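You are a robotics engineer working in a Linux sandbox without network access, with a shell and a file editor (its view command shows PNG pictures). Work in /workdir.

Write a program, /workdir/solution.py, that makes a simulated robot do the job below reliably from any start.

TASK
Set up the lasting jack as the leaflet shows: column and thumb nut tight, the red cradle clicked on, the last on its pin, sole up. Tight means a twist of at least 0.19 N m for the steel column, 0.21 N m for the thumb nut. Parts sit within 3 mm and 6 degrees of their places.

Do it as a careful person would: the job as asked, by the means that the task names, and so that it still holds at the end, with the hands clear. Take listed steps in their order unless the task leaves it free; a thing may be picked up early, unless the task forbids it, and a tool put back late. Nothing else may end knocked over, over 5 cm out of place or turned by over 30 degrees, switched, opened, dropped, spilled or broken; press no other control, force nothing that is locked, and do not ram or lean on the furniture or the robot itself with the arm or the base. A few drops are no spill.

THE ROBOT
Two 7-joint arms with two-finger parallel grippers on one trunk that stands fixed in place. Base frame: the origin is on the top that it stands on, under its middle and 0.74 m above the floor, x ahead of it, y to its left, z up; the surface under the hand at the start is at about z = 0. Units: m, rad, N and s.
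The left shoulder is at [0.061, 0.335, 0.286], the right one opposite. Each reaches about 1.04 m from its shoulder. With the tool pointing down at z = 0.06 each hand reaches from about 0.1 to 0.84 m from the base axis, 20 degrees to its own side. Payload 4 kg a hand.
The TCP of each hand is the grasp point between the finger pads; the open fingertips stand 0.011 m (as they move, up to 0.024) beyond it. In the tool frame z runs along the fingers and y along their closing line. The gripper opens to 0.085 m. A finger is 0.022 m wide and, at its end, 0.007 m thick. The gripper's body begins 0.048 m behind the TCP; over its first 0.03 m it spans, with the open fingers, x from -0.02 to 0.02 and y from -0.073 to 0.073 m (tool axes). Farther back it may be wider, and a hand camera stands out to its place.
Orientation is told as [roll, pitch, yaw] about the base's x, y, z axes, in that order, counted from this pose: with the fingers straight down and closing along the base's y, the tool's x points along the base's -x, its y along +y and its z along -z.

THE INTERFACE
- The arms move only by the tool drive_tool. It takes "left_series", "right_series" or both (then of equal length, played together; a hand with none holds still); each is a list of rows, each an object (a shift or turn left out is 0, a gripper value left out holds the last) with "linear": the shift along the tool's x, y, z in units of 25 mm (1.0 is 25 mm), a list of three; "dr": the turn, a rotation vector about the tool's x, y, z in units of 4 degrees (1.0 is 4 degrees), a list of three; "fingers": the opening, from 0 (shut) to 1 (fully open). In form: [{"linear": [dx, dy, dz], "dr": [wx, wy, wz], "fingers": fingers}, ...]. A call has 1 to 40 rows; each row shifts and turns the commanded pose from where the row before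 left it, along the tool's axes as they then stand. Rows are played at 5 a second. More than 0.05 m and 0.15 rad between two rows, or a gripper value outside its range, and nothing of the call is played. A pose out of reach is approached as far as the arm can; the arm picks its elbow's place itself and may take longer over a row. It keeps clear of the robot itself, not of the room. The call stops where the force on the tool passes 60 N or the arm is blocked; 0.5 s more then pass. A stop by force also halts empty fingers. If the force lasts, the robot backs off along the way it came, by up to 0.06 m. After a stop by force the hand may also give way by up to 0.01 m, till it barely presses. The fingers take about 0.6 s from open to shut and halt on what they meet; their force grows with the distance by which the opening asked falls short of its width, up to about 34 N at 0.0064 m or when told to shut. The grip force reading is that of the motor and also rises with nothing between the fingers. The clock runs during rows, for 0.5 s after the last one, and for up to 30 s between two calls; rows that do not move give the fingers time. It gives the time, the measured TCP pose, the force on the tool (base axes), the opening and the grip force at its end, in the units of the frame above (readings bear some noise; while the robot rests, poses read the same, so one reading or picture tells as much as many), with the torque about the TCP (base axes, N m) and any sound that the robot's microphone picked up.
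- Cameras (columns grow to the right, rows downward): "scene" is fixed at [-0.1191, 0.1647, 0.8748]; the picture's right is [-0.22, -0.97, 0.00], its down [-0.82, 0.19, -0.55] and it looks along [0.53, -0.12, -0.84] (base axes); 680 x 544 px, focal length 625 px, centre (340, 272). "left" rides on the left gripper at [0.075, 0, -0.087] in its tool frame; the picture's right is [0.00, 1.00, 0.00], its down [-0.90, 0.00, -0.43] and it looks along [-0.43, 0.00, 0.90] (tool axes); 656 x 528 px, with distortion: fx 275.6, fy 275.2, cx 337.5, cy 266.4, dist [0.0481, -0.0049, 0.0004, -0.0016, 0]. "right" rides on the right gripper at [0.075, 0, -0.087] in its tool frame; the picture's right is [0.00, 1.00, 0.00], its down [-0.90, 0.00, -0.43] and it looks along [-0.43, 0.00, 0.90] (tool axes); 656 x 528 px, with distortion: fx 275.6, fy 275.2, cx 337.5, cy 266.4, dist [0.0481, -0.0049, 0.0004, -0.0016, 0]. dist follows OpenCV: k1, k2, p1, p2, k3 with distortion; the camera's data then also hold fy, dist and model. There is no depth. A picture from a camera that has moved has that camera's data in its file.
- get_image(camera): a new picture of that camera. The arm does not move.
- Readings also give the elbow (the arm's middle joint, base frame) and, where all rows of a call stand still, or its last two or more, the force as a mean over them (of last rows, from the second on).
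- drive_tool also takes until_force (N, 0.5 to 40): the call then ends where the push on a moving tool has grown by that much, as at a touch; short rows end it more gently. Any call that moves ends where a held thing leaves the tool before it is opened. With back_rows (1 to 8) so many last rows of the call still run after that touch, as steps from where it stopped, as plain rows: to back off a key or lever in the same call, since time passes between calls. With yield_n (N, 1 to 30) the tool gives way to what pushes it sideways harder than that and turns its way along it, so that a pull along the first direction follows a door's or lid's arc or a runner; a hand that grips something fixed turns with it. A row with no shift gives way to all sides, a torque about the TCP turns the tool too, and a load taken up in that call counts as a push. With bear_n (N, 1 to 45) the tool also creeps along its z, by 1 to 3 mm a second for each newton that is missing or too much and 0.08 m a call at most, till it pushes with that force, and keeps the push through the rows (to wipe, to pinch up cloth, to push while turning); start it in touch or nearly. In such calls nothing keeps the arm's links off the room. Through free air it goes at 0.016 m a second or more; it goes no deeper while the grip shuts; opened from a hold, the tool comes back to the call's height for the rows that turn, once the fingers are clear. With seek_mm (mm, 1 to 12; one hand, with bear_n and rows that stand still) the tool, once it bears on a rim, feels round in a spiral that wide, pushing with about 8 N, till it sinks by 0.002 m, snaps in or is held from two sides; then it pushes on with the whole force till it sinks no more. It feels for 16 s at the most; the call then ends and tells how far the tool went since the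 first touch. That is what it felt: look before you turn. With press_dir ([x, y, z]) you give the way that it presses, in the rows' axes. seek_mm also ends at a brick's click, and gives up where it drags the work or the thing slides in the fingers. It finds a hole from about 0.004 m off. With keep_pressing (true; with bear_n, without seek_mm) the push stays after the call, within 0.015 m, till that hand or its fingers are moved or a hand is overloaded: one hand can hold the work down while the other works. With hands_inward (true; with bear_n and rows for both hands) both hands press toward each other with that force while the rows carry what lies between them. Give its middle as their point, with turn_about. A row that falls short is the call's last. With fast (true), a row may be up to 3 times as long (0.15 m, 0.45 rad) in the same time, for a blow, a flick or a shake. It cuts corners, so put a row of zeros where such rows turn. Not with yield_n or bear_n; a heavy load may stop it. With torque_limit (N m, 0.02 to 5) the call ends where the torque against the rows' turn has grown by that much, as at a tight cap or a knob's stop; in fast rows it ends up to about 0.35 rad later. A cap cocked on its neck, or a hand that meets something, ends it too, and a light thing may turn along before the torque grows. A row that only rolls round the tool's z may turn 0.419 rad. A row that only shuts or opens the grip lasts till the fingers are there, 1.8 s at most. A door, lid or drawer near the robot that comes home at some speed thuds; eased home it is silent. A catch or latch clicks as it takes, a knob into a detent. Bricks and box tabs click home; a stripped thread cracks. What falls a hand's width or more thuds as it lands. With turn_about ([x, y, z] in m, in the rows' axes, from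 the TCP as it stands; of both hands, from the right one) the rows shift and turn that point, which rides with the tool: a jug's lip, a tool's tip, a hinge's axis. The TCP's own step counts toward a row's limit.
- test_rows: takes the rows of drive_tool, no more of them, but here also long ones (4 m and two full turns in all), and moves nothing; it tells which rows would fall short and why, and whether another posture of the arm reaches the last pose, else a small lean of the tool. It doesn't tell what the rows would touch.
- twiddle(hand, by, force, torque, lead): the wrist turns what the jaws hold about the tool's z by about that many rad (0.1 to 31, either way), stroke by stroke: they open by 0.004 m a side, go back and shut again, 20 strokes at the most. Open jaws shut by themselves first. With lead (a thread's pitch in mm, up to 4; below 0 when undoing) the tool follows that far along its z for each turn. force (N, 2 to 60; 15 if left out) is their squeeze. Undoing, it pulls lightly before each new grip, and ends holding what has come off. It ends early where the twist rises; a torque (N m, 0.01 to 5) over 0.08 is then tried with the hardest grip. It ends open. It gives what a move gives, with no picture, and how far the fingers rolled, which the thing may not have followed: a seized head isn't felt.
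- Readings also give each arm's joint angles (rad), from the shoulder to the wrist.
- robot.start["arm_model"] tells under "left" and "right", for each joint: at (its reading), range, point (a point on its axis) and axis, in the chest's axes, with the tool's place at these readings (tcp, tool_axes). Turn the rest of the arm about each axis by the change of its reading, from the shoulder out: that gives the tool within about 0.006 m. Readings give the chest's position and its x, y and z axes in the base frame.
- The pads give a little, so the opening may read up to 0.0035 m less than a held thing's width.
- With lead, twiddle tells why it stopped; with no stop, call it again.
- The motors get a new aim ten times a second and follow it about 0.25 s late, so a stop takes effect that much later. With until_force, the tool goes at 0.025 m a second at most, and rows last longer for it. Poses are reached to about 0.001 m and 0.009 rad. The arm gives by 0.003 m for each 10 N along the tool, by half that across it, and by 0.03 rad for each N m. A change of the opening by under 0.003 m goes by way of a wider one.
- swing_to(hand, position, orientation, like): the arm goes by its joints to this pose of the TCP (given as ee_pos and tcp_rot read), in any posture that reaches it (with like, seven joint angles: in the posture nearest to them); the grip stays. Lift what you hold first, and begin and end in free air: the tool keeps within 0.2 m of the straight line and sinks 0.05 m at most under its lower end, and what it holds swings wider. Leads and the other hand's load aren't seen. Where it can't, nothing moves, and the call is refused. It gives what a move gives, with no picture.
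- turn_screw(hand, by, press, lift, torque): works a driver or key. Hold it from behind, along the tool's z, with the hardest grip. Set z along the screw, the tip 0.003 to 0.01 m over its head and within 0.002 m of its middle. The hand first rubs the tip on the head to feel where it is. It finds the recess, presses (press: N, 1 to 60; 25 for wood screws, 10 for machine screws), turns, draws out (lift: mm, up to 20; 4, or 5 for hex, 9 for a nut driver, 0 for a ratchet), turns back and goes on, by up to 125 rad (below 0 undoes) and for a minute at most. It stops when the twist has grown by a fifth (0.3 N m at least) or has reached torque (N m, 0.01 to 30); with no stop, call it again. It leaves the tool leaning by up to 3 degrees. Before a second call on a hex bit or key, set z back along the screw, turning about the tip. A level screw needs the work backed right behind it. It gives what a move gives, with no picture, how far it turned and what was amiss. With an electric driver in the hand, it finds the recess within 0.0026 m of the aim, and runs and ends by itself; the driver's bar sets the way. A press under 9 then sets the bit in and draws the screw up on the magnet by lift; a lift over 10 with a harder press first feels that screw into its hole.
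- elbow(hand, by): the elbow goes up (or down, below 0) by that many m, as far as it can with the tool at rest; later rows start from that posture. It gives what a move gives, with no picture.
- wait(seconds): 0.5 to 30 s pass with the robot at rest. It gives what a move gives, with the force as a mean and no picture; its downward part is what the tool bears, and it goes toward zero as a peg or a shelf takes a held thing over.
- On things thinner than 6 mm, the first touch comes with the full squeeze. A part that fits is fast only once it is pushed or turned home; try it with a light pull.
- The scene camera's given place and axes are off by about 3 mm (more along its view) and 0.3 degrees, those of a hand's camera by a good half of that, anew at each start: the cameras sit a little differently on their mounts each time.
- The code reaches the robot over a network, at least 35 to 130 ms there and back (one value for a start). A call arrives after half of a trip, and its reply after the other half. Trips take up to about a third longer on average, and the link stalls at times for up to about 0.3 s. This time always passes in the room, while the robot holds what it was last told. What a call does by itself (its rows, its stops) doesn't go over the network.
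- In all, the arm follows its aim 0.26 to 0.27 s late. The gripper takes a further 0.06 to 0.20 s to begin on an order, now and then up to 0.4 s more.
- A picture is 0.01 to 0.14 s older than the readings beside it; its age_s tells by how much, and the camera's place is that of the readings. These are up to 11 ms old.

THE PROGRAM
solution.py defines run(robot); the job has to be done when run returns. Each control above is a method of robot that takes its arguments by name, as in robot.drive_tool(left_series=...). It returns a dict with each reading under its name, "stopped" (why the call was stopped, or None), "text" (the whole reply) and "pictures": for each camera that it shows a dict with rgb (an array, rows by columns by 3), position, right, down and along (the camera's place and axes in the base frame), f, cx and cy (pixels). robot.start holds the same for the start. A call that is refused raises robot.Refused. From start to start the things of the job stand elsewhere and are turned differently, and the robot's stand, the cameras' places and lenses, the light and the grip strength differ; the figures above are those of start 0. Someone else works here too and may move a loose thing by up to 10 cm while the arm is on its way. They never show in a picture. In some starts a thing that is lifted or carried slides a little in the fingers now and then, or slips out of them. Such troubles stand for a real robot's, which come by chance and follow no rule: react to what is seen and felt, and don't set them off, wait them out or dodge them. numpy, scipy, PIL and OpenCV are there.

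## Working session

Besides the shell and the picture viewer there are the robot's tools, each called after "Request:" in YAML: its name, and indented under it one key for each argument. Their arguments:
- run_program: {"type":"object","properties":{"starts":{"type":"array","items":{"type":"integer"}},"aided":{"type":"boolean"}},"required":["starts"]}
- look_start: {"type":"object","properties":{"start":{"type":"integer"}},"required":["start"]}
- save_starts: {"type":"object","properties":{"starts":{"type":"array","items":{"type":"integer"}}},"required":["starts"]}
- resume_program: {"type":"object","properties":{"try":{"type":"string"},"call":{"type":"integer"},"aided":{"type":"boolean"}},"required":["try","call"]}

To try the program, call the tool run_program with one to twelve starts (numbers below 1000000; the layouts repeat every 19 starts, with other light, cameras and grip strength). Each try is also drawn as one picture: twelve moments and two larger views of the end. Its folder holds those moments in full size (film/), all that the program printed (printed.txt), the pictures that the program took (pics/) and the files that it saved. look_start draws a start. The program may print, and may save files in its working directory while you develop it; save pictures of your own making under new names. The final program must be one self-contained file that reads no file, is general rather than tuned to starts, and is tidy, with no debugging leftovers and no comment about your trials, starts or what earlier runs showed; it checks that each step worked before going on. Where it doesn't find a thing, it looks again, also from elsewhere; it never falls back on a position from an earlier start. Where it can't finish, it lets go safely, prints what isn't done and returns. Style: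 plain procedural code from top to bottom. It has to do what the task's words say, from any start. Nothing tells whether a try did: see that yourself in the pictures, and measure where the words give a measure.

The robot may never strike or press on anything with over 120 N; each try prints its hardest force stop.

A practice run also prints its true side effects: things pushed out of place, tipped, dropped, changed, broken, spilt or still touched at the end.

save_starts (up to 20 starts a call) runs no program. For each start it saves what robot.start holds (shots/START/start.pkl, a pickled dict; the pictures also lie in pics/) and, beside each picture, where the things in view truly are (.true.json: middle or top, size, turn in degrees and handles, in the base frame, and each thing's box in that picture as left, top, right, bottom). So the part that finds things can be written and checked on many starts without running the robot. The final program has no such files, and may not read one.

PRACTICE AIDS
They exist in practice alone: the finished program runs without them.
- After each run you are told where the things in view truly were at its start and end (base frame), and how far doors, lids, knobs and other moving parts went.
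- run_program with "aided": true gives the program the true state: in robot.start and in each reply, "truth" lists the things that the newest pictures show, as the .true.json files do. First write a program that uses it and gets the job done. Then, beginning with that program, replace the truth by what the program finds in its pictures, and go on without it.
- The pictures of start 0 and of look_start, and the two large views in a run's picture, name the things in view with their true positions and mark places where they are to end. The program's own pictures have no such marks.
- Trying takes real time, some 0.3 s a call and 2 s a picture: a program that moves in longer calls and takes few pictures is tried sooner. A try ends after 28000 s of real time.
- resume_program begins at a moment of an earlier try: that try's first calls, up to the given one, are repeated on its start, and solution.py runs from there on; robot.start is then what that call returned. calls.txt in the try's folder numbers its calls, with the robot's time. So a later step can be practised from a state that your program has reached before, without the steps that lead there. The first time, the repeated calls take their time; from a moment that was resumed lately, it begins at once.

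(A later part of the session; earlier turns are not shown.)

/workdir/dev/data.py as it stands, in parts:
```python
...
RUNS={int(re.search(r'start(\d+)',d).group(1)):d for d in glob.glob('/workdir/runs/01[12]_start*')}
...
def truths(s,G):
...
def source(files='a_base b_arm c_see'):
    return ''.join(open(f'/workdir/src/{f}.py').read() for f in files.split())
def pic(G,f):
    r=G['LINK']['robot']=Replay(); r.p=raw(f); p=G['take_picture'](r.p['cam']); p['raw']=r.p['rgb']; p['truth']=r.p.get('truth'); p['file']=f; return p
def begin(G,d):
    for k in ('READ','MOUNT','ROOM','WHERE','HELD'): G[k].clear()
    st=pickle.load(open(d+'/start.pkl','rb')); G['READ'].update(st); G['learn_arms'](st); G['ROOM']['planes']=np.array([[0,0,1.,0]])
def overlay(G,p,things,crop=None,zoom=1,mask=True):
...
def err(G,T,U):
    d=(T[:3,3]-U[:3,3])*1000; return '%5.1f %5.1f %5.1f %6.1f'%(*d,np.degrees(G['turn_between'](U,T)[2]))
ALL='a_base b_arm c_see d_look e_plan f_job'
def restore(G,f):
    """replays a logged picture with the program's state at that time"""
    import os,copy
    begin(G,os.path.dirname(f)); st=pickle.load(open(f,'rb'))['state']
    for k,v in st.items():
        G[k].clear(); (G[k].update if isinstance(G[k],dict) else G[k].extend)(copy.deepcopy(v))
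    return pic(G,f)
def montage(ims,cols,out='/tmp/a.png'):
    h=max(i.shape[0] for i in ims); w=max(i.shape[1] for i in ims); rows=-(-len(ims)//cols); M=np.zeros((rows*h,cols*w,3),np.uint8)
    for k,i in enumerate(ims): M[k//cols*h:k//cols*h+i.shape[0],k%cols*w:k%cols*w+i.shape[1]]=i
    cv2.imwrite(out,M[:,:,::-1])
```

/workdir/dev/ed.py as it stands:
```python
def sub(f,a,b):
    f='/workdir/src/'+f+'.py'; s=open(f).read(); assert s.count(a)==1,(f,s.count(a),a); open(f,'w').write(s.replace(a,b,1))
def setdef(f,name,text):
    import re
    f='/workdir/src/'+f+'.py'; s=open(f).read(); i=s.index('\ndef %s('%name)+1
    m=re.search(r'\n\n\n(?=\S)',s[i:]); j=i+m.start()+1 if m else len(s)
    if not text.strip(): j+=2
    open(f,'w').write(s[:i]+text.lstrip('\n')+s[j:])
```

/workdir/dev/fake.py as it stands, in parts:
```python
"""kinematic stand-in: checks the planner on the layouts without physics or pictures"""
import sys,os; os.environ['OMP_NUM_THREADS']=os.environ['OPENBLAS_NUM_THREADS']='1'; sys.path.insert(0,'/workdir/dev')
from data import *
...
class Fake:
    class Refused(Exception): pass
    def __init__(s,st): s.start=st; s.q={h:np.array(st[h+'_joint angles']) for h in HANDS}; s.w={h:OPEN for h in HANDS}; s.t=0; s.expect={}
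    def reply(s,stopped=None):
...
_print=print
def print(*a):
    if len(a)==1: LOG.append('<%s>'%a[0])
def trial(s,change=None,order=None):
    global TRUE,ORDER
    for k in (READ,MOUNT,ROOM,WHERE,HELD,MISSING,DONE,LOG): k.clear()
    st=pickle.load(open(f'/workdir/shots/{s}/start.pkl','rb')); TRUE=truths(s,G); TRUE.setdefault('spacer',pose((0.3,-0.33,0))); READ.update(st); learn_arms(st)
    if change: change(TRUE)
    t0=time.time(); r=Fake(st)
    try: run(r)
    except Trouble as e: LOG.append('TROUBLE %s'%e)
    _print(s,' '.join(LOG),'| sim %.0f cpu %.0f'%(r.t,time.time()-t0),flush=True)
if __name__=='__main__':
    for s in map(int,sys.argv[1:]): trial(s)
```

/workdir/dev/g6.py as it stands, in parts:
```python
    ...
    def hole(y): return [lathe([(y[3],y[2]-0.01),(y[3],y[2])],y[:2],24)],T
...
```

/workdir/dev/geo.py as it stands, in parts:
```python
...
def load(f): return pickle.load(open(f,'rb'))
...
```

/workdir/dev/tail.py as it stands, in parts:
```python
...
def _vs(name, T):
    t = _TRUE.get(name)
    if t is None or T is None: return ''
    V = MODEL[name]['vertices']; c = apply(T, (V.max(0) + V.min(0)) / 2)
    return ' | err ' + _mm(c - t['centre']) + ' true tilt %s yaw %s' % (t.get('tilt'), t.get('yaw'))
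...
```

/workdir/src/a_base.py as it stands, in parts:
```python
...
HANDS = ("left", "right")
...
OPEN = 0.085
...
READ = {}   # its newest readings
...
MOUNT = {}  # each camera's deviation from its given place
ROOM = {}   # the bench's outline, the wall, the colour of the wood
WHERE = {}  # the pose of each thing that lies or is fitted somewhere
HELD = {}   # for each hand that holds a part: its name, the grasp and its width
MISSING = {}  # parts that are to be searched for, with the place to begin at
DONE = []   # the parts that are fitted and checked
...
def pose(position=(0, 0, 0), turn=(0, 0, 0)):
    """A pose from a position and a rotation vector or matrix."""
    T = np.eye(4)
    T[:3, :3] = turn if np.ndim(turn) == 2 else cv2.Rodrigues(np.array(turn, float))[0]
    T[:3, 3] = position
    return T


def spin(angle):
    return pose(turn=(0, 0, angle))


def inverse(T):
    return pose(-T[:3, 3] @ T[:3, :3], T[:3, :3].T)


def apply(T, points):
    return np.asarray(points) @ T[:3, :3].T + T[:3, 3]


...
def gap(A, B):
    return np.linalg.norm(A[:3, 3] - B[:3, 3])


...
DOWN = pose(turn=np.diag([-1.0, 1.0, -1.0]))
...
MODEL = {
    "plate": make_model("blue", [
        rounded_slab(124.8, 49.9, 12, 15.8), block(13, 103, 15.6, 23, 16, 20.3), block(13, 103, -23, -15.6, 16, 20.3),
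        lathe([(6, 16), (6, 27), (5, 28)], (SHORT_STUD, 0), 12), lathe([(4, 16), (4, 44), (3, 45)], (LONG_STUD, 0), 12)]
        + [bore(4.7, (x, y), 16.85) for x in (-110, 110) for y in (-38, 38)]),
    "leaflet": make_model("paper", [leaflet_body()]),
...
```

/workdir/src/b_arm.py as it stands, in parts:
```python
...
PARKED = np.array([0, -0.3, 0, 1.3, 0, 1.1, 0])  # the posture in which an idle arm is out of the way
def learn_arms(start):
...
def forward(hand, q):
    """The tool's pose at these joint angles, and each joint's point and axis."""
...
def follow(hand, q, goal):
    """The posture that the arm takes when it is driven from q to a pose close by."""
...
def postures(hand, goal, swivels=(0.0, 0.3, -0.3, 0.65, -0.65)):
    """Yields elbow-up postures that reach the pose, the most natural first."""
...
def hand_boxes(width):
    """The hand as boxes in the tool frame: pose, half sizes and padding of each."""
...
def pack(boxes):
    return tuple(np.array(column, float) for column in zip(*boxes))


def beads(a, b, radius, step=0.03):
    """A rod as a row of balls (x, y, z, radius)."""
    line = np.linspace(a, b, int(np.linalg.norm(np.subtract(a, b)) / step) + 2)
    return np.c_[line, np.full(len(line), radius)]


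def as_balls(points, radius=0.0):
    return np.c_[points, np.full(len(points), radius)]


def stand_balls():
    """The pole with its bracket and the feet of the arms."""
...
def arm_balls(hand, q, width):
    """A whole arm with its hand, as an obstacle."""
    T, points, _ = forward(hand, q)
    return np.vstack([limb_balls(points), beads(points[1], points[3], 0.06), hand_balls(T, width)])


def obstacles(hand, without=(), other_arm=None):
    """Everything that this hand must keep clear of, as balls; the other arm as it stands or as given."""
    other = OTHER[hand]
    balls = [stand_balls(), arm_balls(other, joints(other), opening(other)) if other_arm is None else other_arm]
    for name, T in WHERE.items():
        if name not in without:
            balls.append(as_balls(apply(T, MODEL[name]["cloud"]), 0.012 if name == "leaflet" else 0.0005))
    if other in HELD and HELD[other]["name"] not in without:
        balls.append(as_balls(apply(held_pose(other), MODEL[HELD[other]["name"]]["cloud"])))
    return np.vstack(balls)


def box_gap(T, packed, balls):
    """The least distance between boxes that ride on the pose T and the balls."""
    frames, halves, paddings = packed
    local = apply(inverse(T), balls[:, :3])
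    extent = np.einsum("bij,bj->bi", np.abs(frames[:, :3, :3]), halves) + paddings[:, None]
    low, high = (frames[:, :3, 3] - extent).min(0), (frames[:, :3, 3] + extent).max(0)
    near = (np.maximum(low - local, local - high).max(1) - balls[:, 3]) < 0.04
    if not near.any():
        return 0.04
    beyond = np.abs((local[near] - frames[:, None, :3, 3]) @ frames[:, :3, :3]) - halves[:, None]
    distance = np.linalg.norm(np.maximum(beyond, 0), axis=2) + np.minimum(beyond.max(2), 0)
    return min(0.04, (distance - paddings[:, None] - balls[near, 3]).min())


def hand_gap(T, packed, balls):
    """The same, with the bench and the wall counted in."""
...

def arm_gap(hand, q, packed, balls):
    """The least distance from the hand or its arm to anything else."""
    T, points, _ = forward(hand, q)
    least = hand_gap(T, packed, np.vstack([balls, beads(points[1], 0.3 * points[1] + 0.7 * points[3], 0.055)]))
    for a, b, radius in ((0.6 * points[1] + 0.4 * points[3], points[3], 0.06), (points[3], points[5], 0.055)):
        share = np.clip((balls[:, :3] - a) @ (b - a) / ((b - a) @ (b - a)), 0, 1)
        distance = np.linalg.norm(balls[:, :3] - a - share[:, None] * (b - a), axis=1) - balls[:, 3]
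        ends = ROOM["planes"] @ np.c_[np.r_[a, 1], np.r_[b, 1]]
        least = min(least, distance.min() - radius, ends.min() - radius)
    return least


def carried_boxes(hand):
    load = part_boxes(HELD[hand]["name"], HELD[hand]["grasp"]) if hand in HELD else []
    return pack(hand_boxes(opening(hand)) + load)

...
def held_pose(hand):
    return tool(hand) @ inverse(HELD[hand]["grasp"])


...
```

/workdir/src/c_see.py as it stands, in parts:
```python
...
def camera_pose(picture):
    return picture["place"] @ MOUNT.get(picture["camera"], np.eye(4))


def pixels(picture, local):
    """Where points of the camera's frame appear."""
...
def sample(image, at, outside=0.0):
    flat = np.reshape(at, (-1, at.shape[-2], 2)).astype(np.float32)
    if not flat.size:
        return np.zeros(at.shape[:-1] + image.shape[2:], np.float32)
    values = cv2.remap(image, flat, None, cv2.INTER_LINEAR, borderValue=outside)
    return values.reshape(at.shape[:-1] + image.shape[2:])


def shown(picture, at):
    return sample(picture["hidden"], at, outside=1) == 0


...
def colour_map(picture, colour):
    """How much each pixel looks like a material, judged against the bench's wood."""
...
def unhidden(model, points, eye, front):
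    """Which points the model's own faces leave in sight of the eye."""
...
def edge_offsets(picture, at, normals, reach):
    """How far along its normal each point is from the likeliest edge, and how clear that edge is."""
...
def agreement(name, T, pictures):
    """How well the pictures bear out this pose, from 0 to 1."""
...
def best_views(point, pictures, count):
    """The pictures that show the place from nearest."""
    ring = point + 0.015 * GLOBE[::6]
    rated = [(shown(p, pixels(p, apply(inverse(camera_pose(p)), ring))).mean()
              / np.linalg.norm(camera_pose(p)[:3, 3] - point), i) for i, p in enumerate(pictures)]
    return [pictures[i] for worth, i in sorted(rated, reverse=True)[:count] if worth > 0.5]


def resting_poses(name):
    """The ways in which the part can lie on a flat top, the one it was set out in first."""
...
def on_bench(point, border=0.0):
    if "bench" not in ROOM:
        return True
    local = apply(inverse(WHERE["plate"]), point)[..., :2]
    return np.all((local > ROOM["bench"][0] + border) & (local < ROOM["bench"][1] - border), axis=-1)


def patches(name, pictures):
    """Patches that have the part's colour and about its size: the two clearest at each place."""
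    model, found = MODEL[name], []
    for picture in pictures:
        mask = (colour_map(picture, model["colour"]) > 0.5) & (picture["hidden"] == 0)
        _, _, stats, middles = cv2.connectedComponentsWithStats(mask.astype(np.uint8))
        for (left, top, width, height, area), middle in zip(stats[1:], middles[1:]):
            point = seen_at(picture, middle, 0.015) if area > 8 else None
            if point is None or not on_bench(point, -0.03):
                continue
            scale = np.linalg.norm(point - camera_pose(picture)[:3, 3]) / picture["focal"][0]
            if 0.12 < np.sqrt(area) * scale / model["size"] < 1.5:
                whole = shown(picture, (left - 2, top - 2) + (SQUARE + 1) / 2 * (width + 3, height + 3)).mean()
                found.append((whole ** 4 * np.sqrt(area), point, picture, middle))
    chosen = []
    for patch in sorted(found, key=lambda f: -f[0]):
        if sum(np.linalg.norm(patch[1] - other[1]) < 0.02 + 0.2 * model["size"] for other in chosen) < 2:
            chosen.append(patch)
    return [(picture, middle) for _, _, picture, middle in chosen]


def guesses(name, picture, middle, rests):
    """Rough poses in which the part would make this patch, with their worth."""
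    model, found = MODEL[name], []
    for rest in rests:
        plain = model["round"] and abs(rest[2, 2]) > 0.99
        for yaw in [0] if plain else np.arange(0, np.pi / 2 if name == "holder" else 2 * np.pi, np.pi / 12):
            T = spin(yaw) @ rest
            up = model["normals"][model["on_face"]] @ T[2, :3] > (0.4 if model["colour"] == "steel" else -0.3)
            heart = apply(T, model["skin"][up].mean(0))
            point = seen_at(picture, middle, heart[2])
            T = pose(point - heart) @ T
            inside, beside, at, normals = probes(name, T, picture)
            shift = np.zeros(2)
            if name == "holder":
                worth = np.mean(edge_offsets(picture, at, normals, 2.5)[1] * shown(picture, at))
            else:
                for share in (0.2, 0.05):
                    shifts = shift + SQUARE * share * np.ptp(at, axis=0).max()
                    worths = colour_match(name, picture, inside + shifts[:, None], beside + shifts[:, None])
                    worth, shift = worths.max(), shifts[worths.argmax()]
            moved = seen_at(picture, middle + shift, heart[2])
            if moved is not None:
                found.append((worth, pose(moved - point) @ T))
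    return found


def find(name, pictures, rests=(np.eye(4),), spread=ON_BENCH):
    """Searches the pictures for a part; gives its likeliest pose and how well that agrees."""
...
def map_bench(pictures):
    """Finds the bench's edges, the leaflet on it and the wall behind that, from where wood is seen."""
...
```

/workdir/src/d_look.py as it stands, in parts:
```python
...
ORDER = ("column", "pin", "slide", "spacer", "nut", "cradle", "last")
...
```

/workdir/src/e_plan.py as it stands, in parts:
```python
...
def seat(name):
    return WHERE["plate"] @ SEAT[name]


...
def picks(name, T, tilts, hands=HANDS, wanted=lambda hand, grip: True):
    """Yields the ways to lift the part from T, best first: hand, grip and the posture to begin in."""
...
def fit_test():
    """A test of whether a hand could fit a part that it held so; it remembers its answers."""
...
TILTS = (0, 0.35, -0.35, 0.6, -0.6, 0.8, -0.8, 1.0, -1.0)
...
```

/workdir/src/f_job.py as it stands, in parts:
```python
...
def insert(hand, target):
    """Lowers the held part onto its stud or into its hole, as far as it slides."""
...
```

View /tmp/a.png

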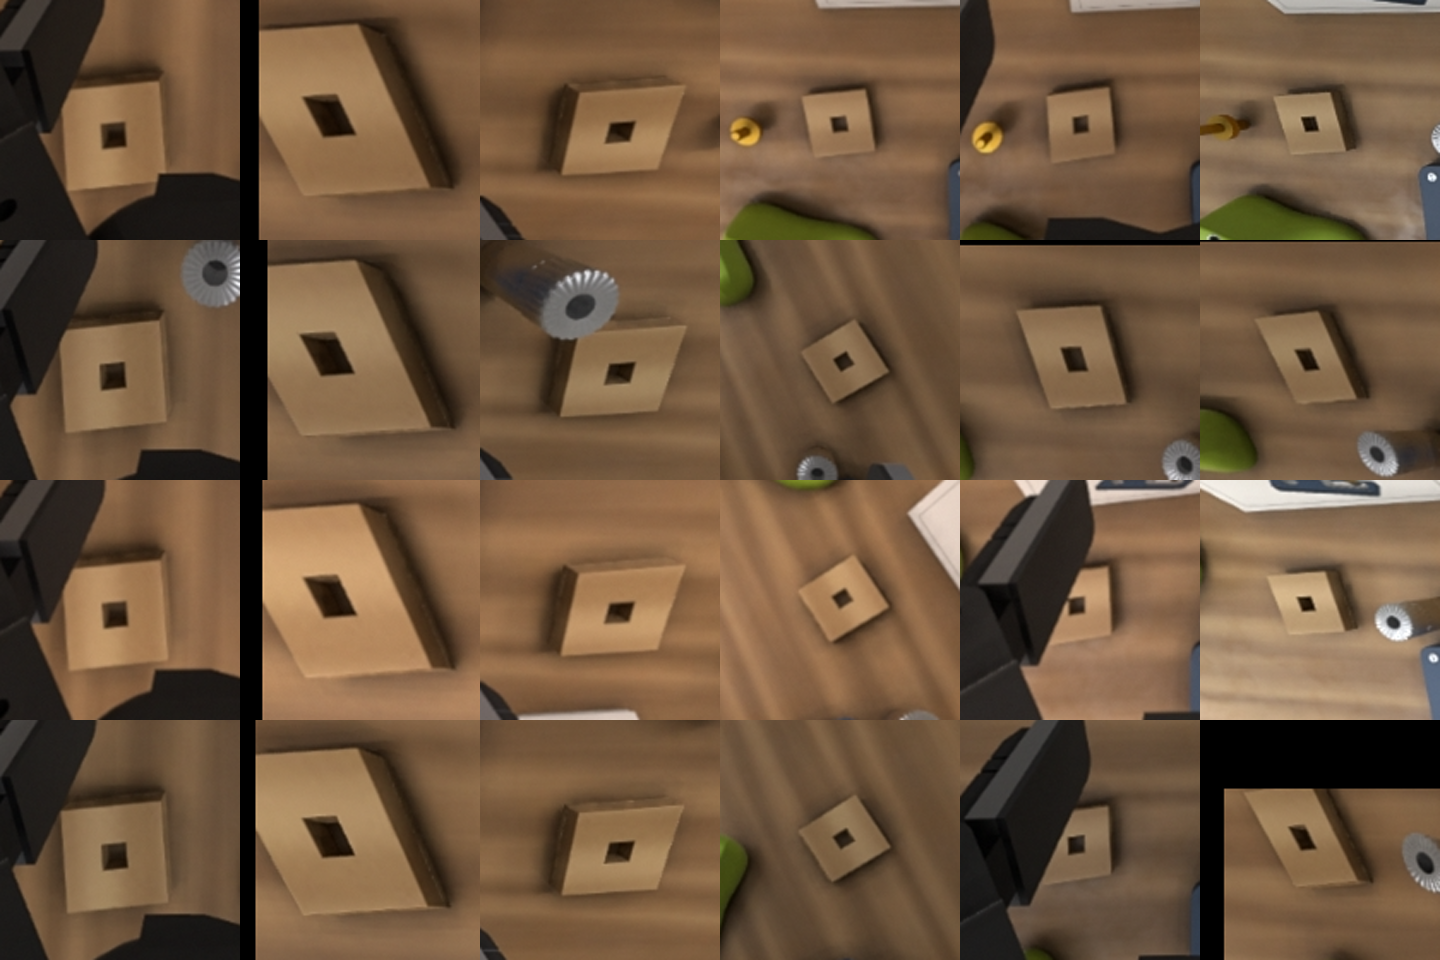

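```bash
cd /workdir; python - <<'E'
import sys; sys.path.insert(0,'dev')
from ed import *
sub('c_see','''            if 0.12 < np.sqrt(area) * scale / model["size"] < 1.5:
''','''            share = np.sqrt(area) * scale / model["size"]
            # The holder has the bench's colour; it gives itself away by its small dark hole.
            if 0.12 < share < 1.5 and (name != "holder" or share < 0.28 and area > 0.36 * max(width, height) ** 2):
''')
sub('c_see','''                worth = np.mean(edge_offsets(picture, at, normals, 2.5)[1] * shown(picture, at))
''','''                worth = agreement(name, T, [picture])
''')
E
cat > /tmp/h2.py <<'E'
import sys; sys.path.insert(0,'/workdir/dev')
from data import *
exec(source(ALL)); G=globals(); ims=[]
for s in (3,4,6,12):
    fs=sorted(glob.glob(f'/workdir/runs/014_start{s}/v*.pkl')); restore(G,fs[15]); WHERE.pop('holder',0)
    P=[pic(G,f) for f in fs[:15]]; T=truths(s,G)['holder']; t0=time.time()
    U,w=find('holder',P); print(s,err(G,U,T),w,len(patches('holder',P)),time.time()-t0)
    TT=truths(s,G); WHERE.pop('slide'); U,w=find('slide',P); print('  slide',err(G,U,TT['slide']),w,agreement('slide',TT['slide'],best_views(TT['slide'][:3,3],P,4)))
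for s,d in sorted(RUNS.items()):
    begin(G,d); P=[pic(G,f) for f in sorted(glob.glob(d+'/v*.pkl'))]; TT=truths(s,G); WHERE['plate']=TT['plate']; map_bench(P); t0=time.time()
    U,w=find('holder',P); print(s,err(G,U,TT['holder']),round(w,2),len(patches('holder',P)),round(time.time()-t0,1))
E
python /tmp/h2.py
```

```text
3  -0.2  -0.1  -0.0   90.1 0.7834383650643786 20 1.8570654392242432
  slide   7.8  -2.8   0.0    0.3 0.4702394102191961 0.7388490248554334
4   0.2  -0.1  -0.0   89.9 0.7290708110445723 21 1.6117215156555176
  slide   0.6   0.1  -0.0    0.0 0.723008402185144 0.6811526955104613
6  -0.5  -0.4  -0.0   90.0 0.7673975148093393 19 1.3334064483642578
  slide   0.1  -0.3  -0.0    0.4 0.7115332965678216 0.6934296517741622
12  -0.3   0.5   0.0   90.0 0.7847649082496915 27 1.5950572490692139
  slide   8.1  -6.3  -0.0   -0.1 0.5228175352328257 0.7913118483999215
0  -2.0   1.1  -0.0 -178.3 0.68 23 1.3
1   1.0   0.7  -0.0   89.9 0.85 15 1.2
2  -1.6  -0.1  -0.0   90.4 0.85 13 1.1
3   1.4  -2.0  -0.0   90.6 0.73 16 1.3
4   0.2   0.8   0.0   90.1 0.83 17 1.2
5   1.2   0.8   0.0 -179.9 0.78 15 1.3
6  -1.0  -2.1  -0.0   91.2 0.7 16 1.6
7   2.9  -1.3  -0.0 -178.5 0.59 20 1.3
8  -0.2   1.0  -0.0   90.8 0.83 24 1.4
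9  -1.0   0.6  -0.0   90.7 0.76 17 1.3
10  -1.3   0.9   0.0  179.9 0.64 17 1.4
13   0.5  -1.2  -0.0  -89.7 0.69 18 1.3
14   0.0   0.9   0.0   89.7 0.81 17 1.2
18   2.3   3.2  -0.0   90.2 0.8 23 1.5
```

```bash
cd /workdir; cat > /tmp/h3.py <<'E'
import sys; sys.path.insert(0,'/workdir/dev')
from data import *
exec(source(ALL)); G=globals(); ims=[]
for s in (3,4,6):
    seen=set()
    for f in sorted(glob.glob(f'/workdir/runs/014_start{s}/v*.pkl')):
        r=pickle.load(open(f,'rb')); h=r['cam']
        if h in r['state']['HELD']:
            n=r['state']['HELD'][h]['name']
            if (s,n) not in ((3,'slide'),(3,'nut'),(4,'column'),(4,'pin'),(4,'spacer'),(6,'cradle'),(6,'last'),(6,'slide')) or (n in seen and n!='last'): continue
            seen.add(n); p=restore(G,f); ims.append(overlay(G,p,[(n,held_pose(h))],crop=400)[:400,:400]); print(f,n)
montage(ims[:7]+ims[-1:],4)
E
python /tmp/h3.py
```

```text
/workdir/runs/014_start3/v032.pkl slide
/workdir/runs/014_start3/v038.pkl nut
/workdir/runs/014_start4/v016.pkl column
/workdir/runs/014_start4/v019.pkl pin
/workdir/runs/014_start4/v025.pkl spacer
/workdir/runs/014_start6/v022.pkl slide
/workdir/runs/014_start6/v046.pkl cradle
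/workdir/runs/014_start6/v049.pkl last
/workdir/runs/014_start6/v050.pkl last
/workdir/runs/014_start6/v052.pkl last
/workdir/runs/014_start6/v054.pkl last
/workdir/runs/014_start6/v056.pkl last
/workdir/runs/014_start6/v057.pkl last
```

View /tmp/a.png

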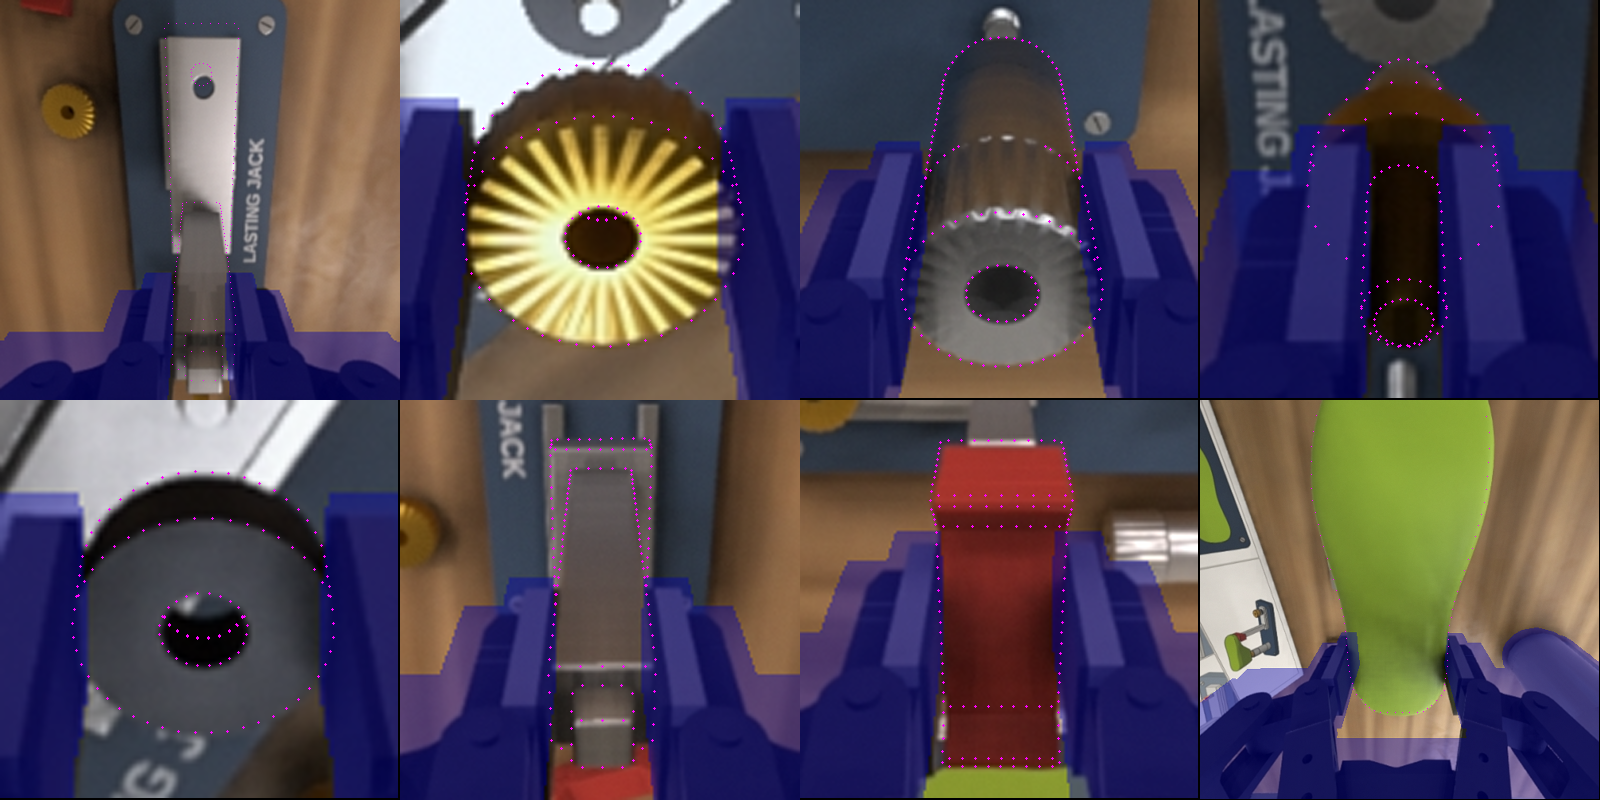

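```bash
cd /workdir; grep -n "PIC\|spacer" runs/014_start6/log.txt | sed -n '16,60p' | grep -A1 -B1 spacer | cut -c1-140 | head -24; sed -n '640,660p' runs/014_start6/log.txt | grep -v "get_i\|taken" | cut -c1-170; cat > /tmp/h4.py <<'E'
import sys; sys.path.insert(0,'/workdir/dev')
from data import *
exec(source(ALL)); G=globals(); ims=[]; s=6
fs=sorted(glob.glob(f'/workdir/runs/014_start{s}/v*.pkl')); T=truths(s,G)['spacer']
restore(G,fs[15]); P=[pic(G,f) for f in fs[:15]]; P=best_views(T[:3,3],P,2)+[restore(G,f) for f in fs[24:28]]
for p in P:
    t=[t for t in p['truth'] if 'spacer' in t['name']]; print(p['file'][-8:],t and t[0]['centre'],agreement('spacer',T,[p]))
    ims.append(overlay(G,p,[('spacer',T)],crop=260)[:260,:260])
for p in P:
    q=dict(p,raw=np.repeat((colour_map(p,'black')*255).astype(np.uint8)[:,:,None],3,2)); ims.append(overlay(G,q,[('spacer',T)],crop=260)[:260,:260])
montage(ims,6)
E
python /tmp/h4.py
```

```text
95:< find spacer [108.2 -196.4 0.0] tilt 0.0 yaw -0.0 0.41 | err [-5.8 -8.4 -0.5] true tilt 0 yaw -74.0 cpu 1.4
104:      PIC v015
--
228:      PIC v023
231:> fit =========== spacer
232:< plan_straight spacer left w26 tilt 0 q [ 1.477  0.703 -0.001  1.484  0.     0.954 -2.263] cpu 0.9
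233:> pick_up left spacer [108.2 -196.4 0.0] tilt 0.0 yaw -0.0
238:      PIC v024
239:< pick_up spacer False missing ['spacer'] cpu 0.4
240:> search spacer
249:      PIC v025
250:< find spacer [113.7 -192.5 12.9] tilt 90.0 yaw 144.9 0.40 | err [2.3 -0.8 7.9] true tilt 0 yaw -74.0 cpu 1.9
256:      PIC v026
257:< find spacer [114.9 -190.6 12.9] tilt 90.0 yaw 139.5 0.41 | err [3.9 0.8 7.9] true tilt 0 yaw -74.0 cpu 2.4
258:< search spacer[114.9 -190.6 12.9] tilt 90.0 yaw 139.5 | err [3.9 0.8 7.9] true tilt 0 yaw -74.0 cpu 6.0
259:< plan_straight spacer None cpu 0.0
260:< plan_moving spacer None cpu 3.5
261:< plan_passing spacer left w9 tilt 0 q [ 1.457  0.683 -0.     1.513  0.     0.946 -0.75 ] cpu 2.4
262:> pick_up left spacer [114.9 -190.6 12.9] tilt 90.0 yaw 139.5
270:      PIC v027
271:< pick_up spacer False missing ['spacer'] cpu 1.0
272:> search spacer
280:      PIC v028
281:< find spacer [114.6 -188.6 9.0] tilt 180.0 yaw -0.0 0.59 | err [0.6 -0.6 -0.5] true tilt 0 yaw -74.0 cpu 2.0
   #383 883.8 drive l4 p[384.8 512.7 22.3] r[0.2 0.2 126.6] F[-0.3, -0.4, -0.4] T[-0.06, 0.01, 0.03] w67.5 g0   
   #384 885.2 drive l4 p[385.3 513.5 21.9] r[-0.3 -0.4 126.1] F[0.0, 0.2, 0.6] T[0.0, -0.02, -0.03] w67.5 g0   
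   #385 886.6 drive l4 p[385.3 512.3 22.1] r[-0.3 0.1 126.1] F[-0.9, -1.0, -0.2] T[0.02, -0.02, 0.0] w67.5 g0   
   #386 888.0 drive l4 p[384.7 513.0 22.1] r[0.2 0.2 126.6] F[0.3, -1.0, -1.0] T[0.01, 0.0, -0.03] w67.5 g0   
   #387 889.6 drive l3 p[385.2 513.4 22.2] r[0.2 0.1 126.6] F[-0.2, 0.7, 0.3] T[-0.05, -0.01, 0.0] w56.5 g36   
< close_on last w 56.5 [391.0 505.1 0.0] tilt 0.0 yaw -53.7 | err [-0.3 0.5 0.1] true tilt 0 yaw -144.0 cpu 0.0
   #388 891.5 drive l6 p[384.2 514.0 61.7] r[0.2 0.1 126.6] F[0.2, -0.5, -2.0] T[0.0, -0.01, 0.06] w56.5 g36   
< pick_up last True missing [] cpu 0.5
> pass_over left
> check_grasp left last
   #389 892.5 drive l2 p[384.2 514.0 61.6] r[0.2 0.1 126.6] F[0.5, -0.3, -1.4] T[0.0, 0.04, 0.0] w56.5 g37   
      PIC v049
< check_grasp part moved in tool axes [0.5 0.0 -0.8] [-1.7 1.2 -1.0] | err [-0.0 -0.6 0.0] true tilt 0 yaw -144.0 -> [390.6 506.1 40.0] tilt 2.0 yaw -54.4 None cpu 0.1
   #391 896.0 swing l p[412.7 530.5 200.7] r[0.1 0.1 126.6] F[0.4, 0.1, -1.8] T[0.0, 0.0, 0.01] w56.5 g37   
   #392 898.2 swing l p[384.7 513.4 362.2] r[0.1 0.1 126.6] F[-0.3, 0.9, -1.1] T[0.0, -0.01, 0.01] w56.5 g37   
   #393 906.3 swing l p[373.7 171.8 258.8] r[-20.1 -59.5 -88.8] F[0.4, 0.5, -2.2] T[-0.01, 0.03, 0.02] w55.0 g36   
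   REFUSED swing_to swing_to was refused: it found no way there; nothing moved
!! travel TROUBLE swing_to was refused: it found no way there; nothing moved
!! pass_over TROUBLE swing_to was refused: it found no way there; nothing moved
v012.pkl [0.114, -0.188, 0.005] 0.5384095408511741
v009.pkl [0.114, -0.188, 0.005] 0.4963315454508991
v024.pkl [0.114, -0.188, 0.005] 0.5353022974006049
v025.pkl [0.114, -0.188, 0.005] 0.5837057668787512
v026.pkl [0.114, -0.188, 0.005] 0.5081447951994148
v027.pkl [0.114, -0.188, 0.005] 0.39478197175721064
```

View /tmp/a.png

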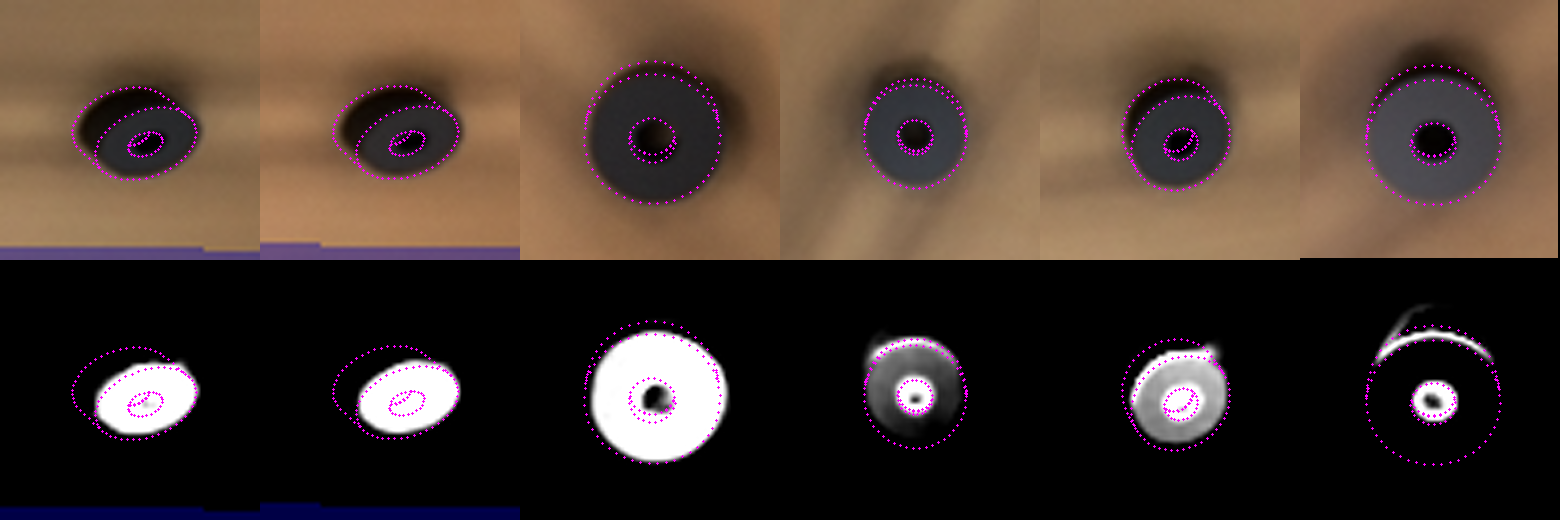

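```bash
cd /workdir; cat > /tmp/h5.py <<'E'
import sys; sys.path.insert(0,'/workdir/dev')
from data import *
exec(source(ALL)); G=globals(); D={}
def add(P,TT):
    for p in P:
        L=np.log(p['rgb']/p['wood']).astype(np.float32); F=np.dstack([L[...,1],L[...,0]-L[...,1],L[...,1]-L[...,2]])
        for n in ORDER+('plate',):
            if n not in TT or gap(camera_pose(p),TT[n])>0.5: continue
            m=MODEL[n]; pl=inverse(camera_pose(p))@TT[n]; eye=inverse(pl)[:3,3]; front=(m['normals']*(eye-m['corners'][:,0])).sum(1)>0
            k=np.flatnonzero(front[m['on_face']])[:100]; k=k[unhidden(m,m['skin'][k],eye,front)]; at=pixels(p,apply(pl,m['skin'][k])); ok=shown(p,at)
            if ok.mean()<0.9: continue
            v=sample(F,at); up=m['normals'][m['on_face'][k],2]>0.4
            for nm,sel in (('top',up),('side',~up)):
                if (sel&ok).sum()>8: D.setdefault(n+' '+nm,[]).append(np.median(v[sel&ok],0))
for s,d in sorted(RUNS.items()):
    begin(G,d); add([pic(G,f) for f in sorted(glob.glob(d+'/v*.pkl'))],truths(s,G))
for s in (3,4,6,12):
    fs=sorted(glob.glob(f'/workdir/runs/014_start{s}/v*.pkl')); restore(G,fs[15]); add([pic(G,f) for f in fs[:16]],truths(s,G))
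np.set_printoptions(precision=2,suppress=True)
for k,v in D.items():
    v=np.array(v); q=lambda a:np.percentile(a,(2,15,50,85,98)); print('%-12s %3d'%(k,len(v)),'light',q(v[:,0]),'cold',q(-v[:,1]-v[:,2]),'red',q(v[:,1])[[0,2,4]])
E
python /tmp/h5.py
```

```text
plate top     32 light [-0.45 -0.4  -0.35 -0.24 -0.17] cold [0.88 0.92 1.   1.03 1.05] red [-0.47 -0.45 -0.4 ]
plate side    20 light [-0.81 -0.8  -0.43 -0.3  -0.23] cold [0.33 0.54 0.63 0.7  0.77] red [-0.32 -0.24 -0.12]
slide top     16 light [0.02 0.06 0.14 0.29 0.49] cold [0.49 0.5  0.52 0.54 0.58] red [-0.25 -0.23 -0.21]
slide side    16 light [-0.33 -0.28 -0.17 -0.13  0.09] cold [0.04 0.11 0.36 0.61 0.64] red [-0.25 -0.14 -0.02]
nut top       31 light [-0.34 -0.31 -0.14  0.18  0.36] cold [-0.95 -0.89 -0.8  -0.63 -0.51] red [-0.03  0.03  0.05]
nut side      31 light [-0.75 -0.66 -0.53 -0.31  0.02] cold [-1.07 -0.97 -0.61 -0.45 -0.4 ] red [-0.02  0.09  0.19]
pin top       19 light [-0.34 -0.27 -0.05  0.35  0.53] cold [-0.79 -0.76 -0.71 -0.55 -0.49] red [-0.03  0.02  0.04]
pin side      19 light [-0.68 -0.62 -0.52 -0.44 -0.35] cold [-0.95 -0.93 -0.78 -0.47 -0.4 ] red [0.02 0.09 0.17]
spacer top    12 light [-1.13 -1.09 -0.97 -0.83 -0.53] cold [0.5  0.5  0.53 0.56 0.57] red [-0.23 -0.21 -0.19]
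spacer side   12 light [-1.59 -1.42 -1.3  -0.66 -0.62] cold [-0.04 -0.01  0.03  0.29  0.31] red [-0.11 -0.    0.01]
column top    37 light [-0.08  0.12  0.23  0.33  0.59] cold [0.48 0.51 0.55 0.56 0.59] red [-0.25 -0.23 -0.21]
column side   37 light [-0.68 -0.56 -0.44 -0.36 -0.3 ] cold [-0.06  0.01  0.07  0.21  0.6 ] red [-0.23 -0.02  0.02]
cradle top    20 light [-0.96 -0.74 -0.65 -0.61 -0.59] cold [-0.66 -0.61 -0.58 -0.54 -0.52] red [0.7  0.79 0.82]
cradle side   20 light [-1.11 -1.03 -0.94 -0.87 -0.72] cold [-0.66 -0.62 -0.56 -0.48 -0.28] red [0.26 0.72 0.81]
last top       3 light [0.33 0.36 0.42 0.44 0.44] cold [-0.16 -0.15 -0.15 -0.03  0.01] red [-0.39 -0.38 -0.37]
last side      3 light [-0.13 -0.12 -0.08 -0.07 -0.07] cold [-0.48 -0.47 -0.45 -0.42 -0.41] red [-0.34 -0.34 -0.34]
```

```bash
cd /workdir; grep -A14 "=== cradle" runs/014_start6/log.txt | head -0; grep -B3 -A12 "> insert" runs/014_start6/log.txt | grep -A12 "120.5" | tail -3 | cut -c1-200;  grep -A3 "seek_mm\|bear_n" runs/014_start6/log.txt | grep -v "drive [lr][23] \|get_i\|taken\|PIC" | cut -c1-420 | tail -14
cat > dev/drops.py <<'E'
"""planner coverage for fallen parts"""
import sys; sys.path.insert(0,'/workdir/dev')
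from fake import *
import fake
def setup(s,name,rng):
    for k in (READ,MOUNT,ROOM,WHERE,HELD,MISSING,DONE): k.clear()
    st=pickle.load(open(f'/workdir/shots/{s}/start.pkl','rb')); T=fake.TRUE=truths(s,fake.G); T.setdefault('spacer',pose((0.3,-0.33,0))); READ.update(st); learn_arms(st)
    for h in HANDS: READ[h+'_joint angles']=PARKED.copy()
    WHERE.update(T); fake.map_bench(None)
    for n in ORDER[:ORDER.index(name)]: WHERE[n]=seat(n); DONE.append(n)
    del WHERE[name]; rests=resting_poses(name); m=MODEL[name]
    balls=np.vstack([stand_balls()]+[as_balls(apply(U,MODEL[n]['cloud'])) for n,U in WHERE.items()]); balls=balls[balls[:,2]<0.13]
    from scipy.spatial import cKDTree
    while True:
        u=np.clip(rng.uniform(-0.3,1.2),0,1); p=(T[name][:3,3]*(1-u)+seat(name)[:3,3]*u+rng.normal(size=3)*0.035)*(1,1,0); k=rng.integers(len(rests))
        loc=apply(inverse(WHERE['plate']),p); p[2]=0.016*(abs(loc[0])<0.125 and abs(loc[1])<0.05)
        U=pose(p)@spin(rng.uniform(0,7))@pose(-apply(rests[k],m['centre'])*(1,1,0))@rests[k]
        b=balls[balls[:,2]>p[2]+0.0005]
        if (cKDTree(apply(U,m['cloud'])).query(b[:,:3])[0]-b[:,3]).min()>0.003 and on_bench(p,0.02): WHERE[name]=U; return k,U
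if __name__=='__main__':
    for name in sys.argv[2:]:
        out=[]; t0=time.time()
        for i in range(int(sys.argv[1])):
            rng=np.random.default_rng(i); s=i%19; k,U=setup(s,name,rng); can=fit_test(); r=None
            for f in (plan_straight,plan_passing,plan_moving):
                if f(name,U,can): r=f.__name__[5]; break
            if r is None: r='[%d r%d z%.0f %s]'%(i,k,apply(U,MODEL[name]['vertices'])[:,2].min()*1000,'stuck' if next(picks(name,U,TILTS),None) is None else 'grip')
            out.append(r)
        fake._print(name,len(resting_poses(name)),''.join(out),'%.0f s'%(time.time()-t0),flush=True)
E
timeout 500 python dev/drops.py 20 column pin slide > /tmp/d1.txt 2>&1 & timeout 500 python dev/drops.py 20 spacer nut cradle last; wait; cat /tmp/d1.txt
```

```text
< insert above -1.0 cpu 0.1
   #368 858.1 drive l6 p[290.2 78.6 146.6] r[-0.2 -0.3 -0.1] F[-2.8, 3.1, 15.1] T[0.06, 0.1, -0.03] w21.9 g37 {'bear_n': 15}  
      TEXT []
   #121 279.7 drive l10 p[293.3 78.7 119.4] r[-1.3 -0.9 -91.4] F[-5.7, -1.9, 7.7] T[-0.08, 0.48, 0.39] w18.3 g37 {'bear_n': 10, 'seek_mm': 3} {'the left tool went since the first touch': [0.004, 0.0, 0.0]} 
      TEXT ['the left tool went since the first touch: [0.004, 0.0, 0.0]']
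< insert above -1.5 cpu 0.2
--
   #368 858.1 drive l6 p[290.2 78.6 146.6] r[-0.2 -0.3 -0.1] F[-2.8, 3.1, 15.1] T[0.06, 0.1, -0.03] w21.9 g37 {'bear_n': 15}  
      TEXT []
   #369 860.0 drive l6 p[290.3 78.5 146.6] r[-0.3 -0.3 -0.1] F[-3.7, 3.2, 21.6] T[0.12, 0.15, -0.05] w21.9 g37 {'bear_n': 22}  
      TEXT []
   #370 861.8 drive l6 p[290.5 78.5 146.5] r[-0.3 -0.5 -0.1] F[-3.1, 3.8, 27.1] T[0.13, 0.12, 0.02] w21.9 g37 {'bear_n': 30}  
      TEXT []
< press_home None above -1.2 cpu 0.0
spacer 3 sspspspsppmppsppss[18 r2 z-0 grip]p 58 s
nut 4 sspp[4 r3 z16 stuck]spsm[9 r2 z0 stuck]spmsppsp[18 r3 z16 grip]p 65 s
cradle 6 pppp[4 r5 z0 grip][5 r5 z16 grip]ppppsppppppppp 35 s
last 5 [0 r0 z0 stuck][1 r2 z0 stuck]p[3 r1 z0 stuck]pp[6 r1 z0 stuck][7 r1 z0 stuck]p[9 r3 z16 grip]p[11 r2 z0 stuck][12 r2 z0 stuck][13 r2 z0 stuck]ppp[17 r1 z0 stuck]p[19 r2 z0 stuck] 26 s
```

```bash
cd /workdir; grep -i -n "click\|sound\|thud\|heard" runs/014_start*/log.txt | cut -c1-330 | head; grep -B6 "#368" runs/014_start6/log.txt | cut -c1-180; cat /tmp/d1.txt
```

```text
runs/014_start6/log.txt:432:   #235 559.9 swing l p[128.2 -58.4 141.0] r[-31.1 -9.2 -158.1] F[-0.8, -0.4, -0.4] T[0.01, -0.02, 0.01] w0.0 g28  {'heard': 'thud', 'stopped (left hand)': 'the held thing left the tool; the commanded pose is now the measured one'} STOP stopped (left hand): the held thing left the tool; the commanded 
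runs/014_start6/log.txt:433:      TEXT ['heard: thud', 'stopped (left hand): the held thing left the tool; the commanded pose is now the measured one']
runs/014_start6/log.txt:609:   #367 856.3 drive l9 p[290.0 78.6 146.7] r[-0.2 -0.4 -0.1] F[-0.5, -0.4, 0.2] T[0.0, 0.0, -0.01] w21.9 g37 {'until_force': 4} {'heard': 'snap', 'stopped in row 8 (left hand)': "the force on the tool changed by as much as was asked; the commanded pose now lies on the row's line, as far along as the t
runs/014_start6/log.txt:610:      TEXT ['heard: snap', "stopped in row 8 (left hand): the force on the tool changed by as much as was asked; the commanded pose now lies on the row's line, as far along as the tool got"]
runs/014_start6/log.txt:765:   #458 1029.1 drive r8 p[290.5 176.0 253.8] r[0.3 0.1 90.5] F[0.2, 0.0, -0.5] T[0.01, -0.04, 0.0] w67.4 g0  {'heard': 'thud, thud'} 
runs/014_start6/log.txt:766:      TEXT ['heard: thud, thud']
      PIC v046
< check_grasp part moved in tool axes [-1.4 0.2 0.8] [-0.0 0.2 -0.1] | err [0.4 0.3 -0.7] true tilt 0 yaw 90.0 -> [291.4 78.3 168.3] tilt 0.1 yaw 90.2 None cpu 0.1
   #366 854.1 drive l5 p[288.9 77.9 160.2] r[-0.2 -0.4 0.0] F[-0.3, 0.7, -0.1] T[0.0, 0.02, 0.03] w21.9 g37   
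   #367 856.3 drive l9 p[290.0 78.6 146.7] r[-0.2 -0.4 -0.1] F[-0.5, -0.4, 0.2] T[0.0, 0.0, -0.01] w21.9 g37 {'until_force': 4} {'heard': 'snap', 'stopped in row 8 (left hand)': "t
      TEXT ['heard: snap', "stopped in row 8 (left hand): the force on the tool changed by as much as was asked; the commanded pose now lies on the row's line, as far along as the 
< insert above -1.0 cpu 0.1
   #368 858.1 drive l6 p[290.2 78.6 146.6] r[-0.2 -0.3 -0.1] F[-2.8, 3.1, 15.1] T[0.06, 0.1, -0.03] w21.9 g37 {'bear_n': 15}  
```

```bash
cd /workdir; cat > /tmp/p1.py <<'E'
import sys; sys.path.insert(0,'/workdir/dev')
from drops import *
import cProfile,pstats,signal
def go():
    for i in range(6):
        rng=np.random.default_rng(i); k,U=setup(i,'column',rng); can=fit_test(); o=[]
        for f in (plan_straight,plan_passing,plan_moving):
            t0=time.time(); r=f('column',U,can); o.append('%s %.1f'%(bool(r),time.time()-t0))
        fake._print(i,k,U[:3,3],o,flush=True)
def h(*a): raise KeyboardInterrupt
signal.signal(signal.SIGALRM,h); signal.alarm(150); pr=cProfile.Profile()
try: pr.runcall(go)
except KeyboardInterrupt: pass
pstats.Stats(pr).sort_stats('cumtime').print_stats(16)
E
python /tmp/p1.py 2>&1 | cut -c1-130 | grep -v "^$"
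```

```text
0 2 [ 0.46 -0.02  0.07] ['False 0.0', 'True 4.8', 'False 7.8']
1 0 [0.24 0.2  0.  ] ['True 1.4', 'False 0.0', 'True 7.0']
         19145291 function calls (19145257 primitive calls) in 150.000 seconds
   Ordered by: cumulative time
   List reduced from 353 to 16 due to restriction <16>
   ncalls  tottime  percall  cumtime  percall filename:lineno(function)
        1    0.000    0.000  150.000  150.000 /tmp/p1.py:4(go)
        3    0.000    0.000  133.680   44.560 <string>:1368(plan_passing)
        2    0.045    0.022  130.151   65.076 <string>:1284(meeting)
      233    0.052    0.000  110.654    0.475 <string>:1210(reach_in)
     2221    0.201    0.000  102.403    0.046 <string>:420(drivable)
    14073   28.898    0.002   98.236    0.007 <string>:395(arm_gap)
    16288   17.879    0.001   54.998    0.003 <string>:370(box_gap)
    14106    1.248    0.000   44.889    0.003 <string>:384(hand_gap)
   335204   39.804    0.000   39.804    0.000 {method 'reduce' of 'numpy.ufunc' objects}
    15868    2.249    0.000   24.979    0.002 <string>:236(follow)
    47562    0.113    0.000   24.358    0.001 {method 'max' of 'numpy.ndarray' objects}
       43    0.238    0.006   19.230    0.447 <string>:1225(picks)
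    75293    9.718    0.000   17.096    0.000 <string>:224(forward)
        2    0.001    0.000   14.794    7.397 <string>:1379(plan_moving)
```

```bash
cd /workdir; python - <<'E'
import sys; sys.path.insert(0,'dev')
from ed import *
setdef('b_arm','box_gap','''
def box_gap(T, packed, balls):
    """The least distance, up to 0.04, between boxes that ride on the pose T and the balls."""
    frames, halves, paddings = packed
    local = T[:3, :3].T @ balls.T[:3] - (T[:3, 3] @ T[:3, :3])[:, None]
    extent = np.einsum("bij,bj->bi", np.abs(frames[:, :3, :3]), halves) + paddings[:, None]
    low, high = (frames[:, :3, 3] - extent).min(0), (frames[:, :3, 3] + extent).max(0)
    near = np.maximum(low[:, None] - local, local - high[:, None]).max(0) - balls[:, 3] < 0.04
    if not near.any():
        return 0.04
    inside = frames[:, :3, :3].transpose(0, 2, 1) @ (local[:, near] - frames[:, :3, 3:])
    beyond = np.abs(inside) - halves[:, :, None]
    distance = np.sqrt((np.maximum(beyond, 0) ** 2).sum(1)) + np.minimum(beyond.max(1), 0)
    return min(0.04, (distance - paddings[:, None] - balls[near, 3]).min())
''')
setdef('b_arm','arm_gap','''
def arm_gap(hand, q, packed, balls):
    """The least distance from the hand or its arm to anything else."""
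    T, points, _ = forward(hand, q)
    shoulder = beads(points[1], 0.3 * points[1] + 0.7 * points[3], 0.055)
    least = min(hand_gap(T, packed, balls), box_gap(T, packed, shoulder))
    for a, b, radius in ((0.6 * points[1] + 0.4 * points[3], points[3], 0.06), (points[3], points[5], 0.055)):
        high = balls[balls[:, 2] + balls[:, 3] > min(a[2], b[2]) - radius - 0.04].T
        offsets = high[:3] - a[:, None]
        offsets -= np.outer(b - a, np.clip((b - a) @ offsets / ((b - a) @ (b - a)), 0, 1))
        distance = np.sqrt((offsets ** 2).sum(0)) - high[3]
        ends = ROOM["planes"] @ np.array([[*a, 1], [*b, 1]]).T
        least = min(least, distance.min(initial=1) - radius, ends.min() - radius)
    return least
''')
sub('b_arm','''        balls.append(as_balls(apply(held_pose(other), MODEL[HELD[other]["name"]]["cloud"])))
    return np.vstack(balls)''','''        balls.append(as_balls(apply(held_pose(other), MODEL[HELD[other]["name"]]["cloud"])))
    return np.asfortranarray(np.vstack(balls))''')
E
cat > /tmp/p2.py <<'E'
import sys; sys.path.insert(0,'/workdir/dev')
from drops import *
import timeit
k,U=setup(2,'column',np.random.default_rng(2)); P=fake._print
b=obstacles('left'); P(b.shape,{n:len(m['cloud']) for n,m in MODEL.items()},len(arm_balls('left',PARKED,OPEN)))
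q=next(postures('left',pose((0.3,0.1,0.1))@DOWN)); pk=pack(hand_boxes(0.05)); T=forward('left',q)[0]
for s in ("arm_gap('left',q,pk,b)","box_gap(T,pk,b)","forward('left',q)","follow('left',q,T)","next(postures('left',T))","obstacles('left')"): P(s,timeit.timeit(s,number=50,globals=globals())*20,'ms')
E
python /tmp/p2.py
```

```text
(17275, 4) {'plate': 2856, 'leaflet': 2292, 'holder': 994, 'column': 1728, 'pin': 944, 'slide': 1452, 'spacer': 656, 'nut': 948, 'cradle': 562, 'last': 3364} 1334
arm_gap('left',q,pk,b) 2.4047027199776494 ms
box_gap(T,pk,b) 1.4084512800036464 ms
forward('left',q) 0.2855199799887487 ms
follow('left',q,T) 1.6024436199950287 ms
next(postures('left',T)) 2.5169969000126002 ms
obstacles('left') 8.208986320023541 ms
```

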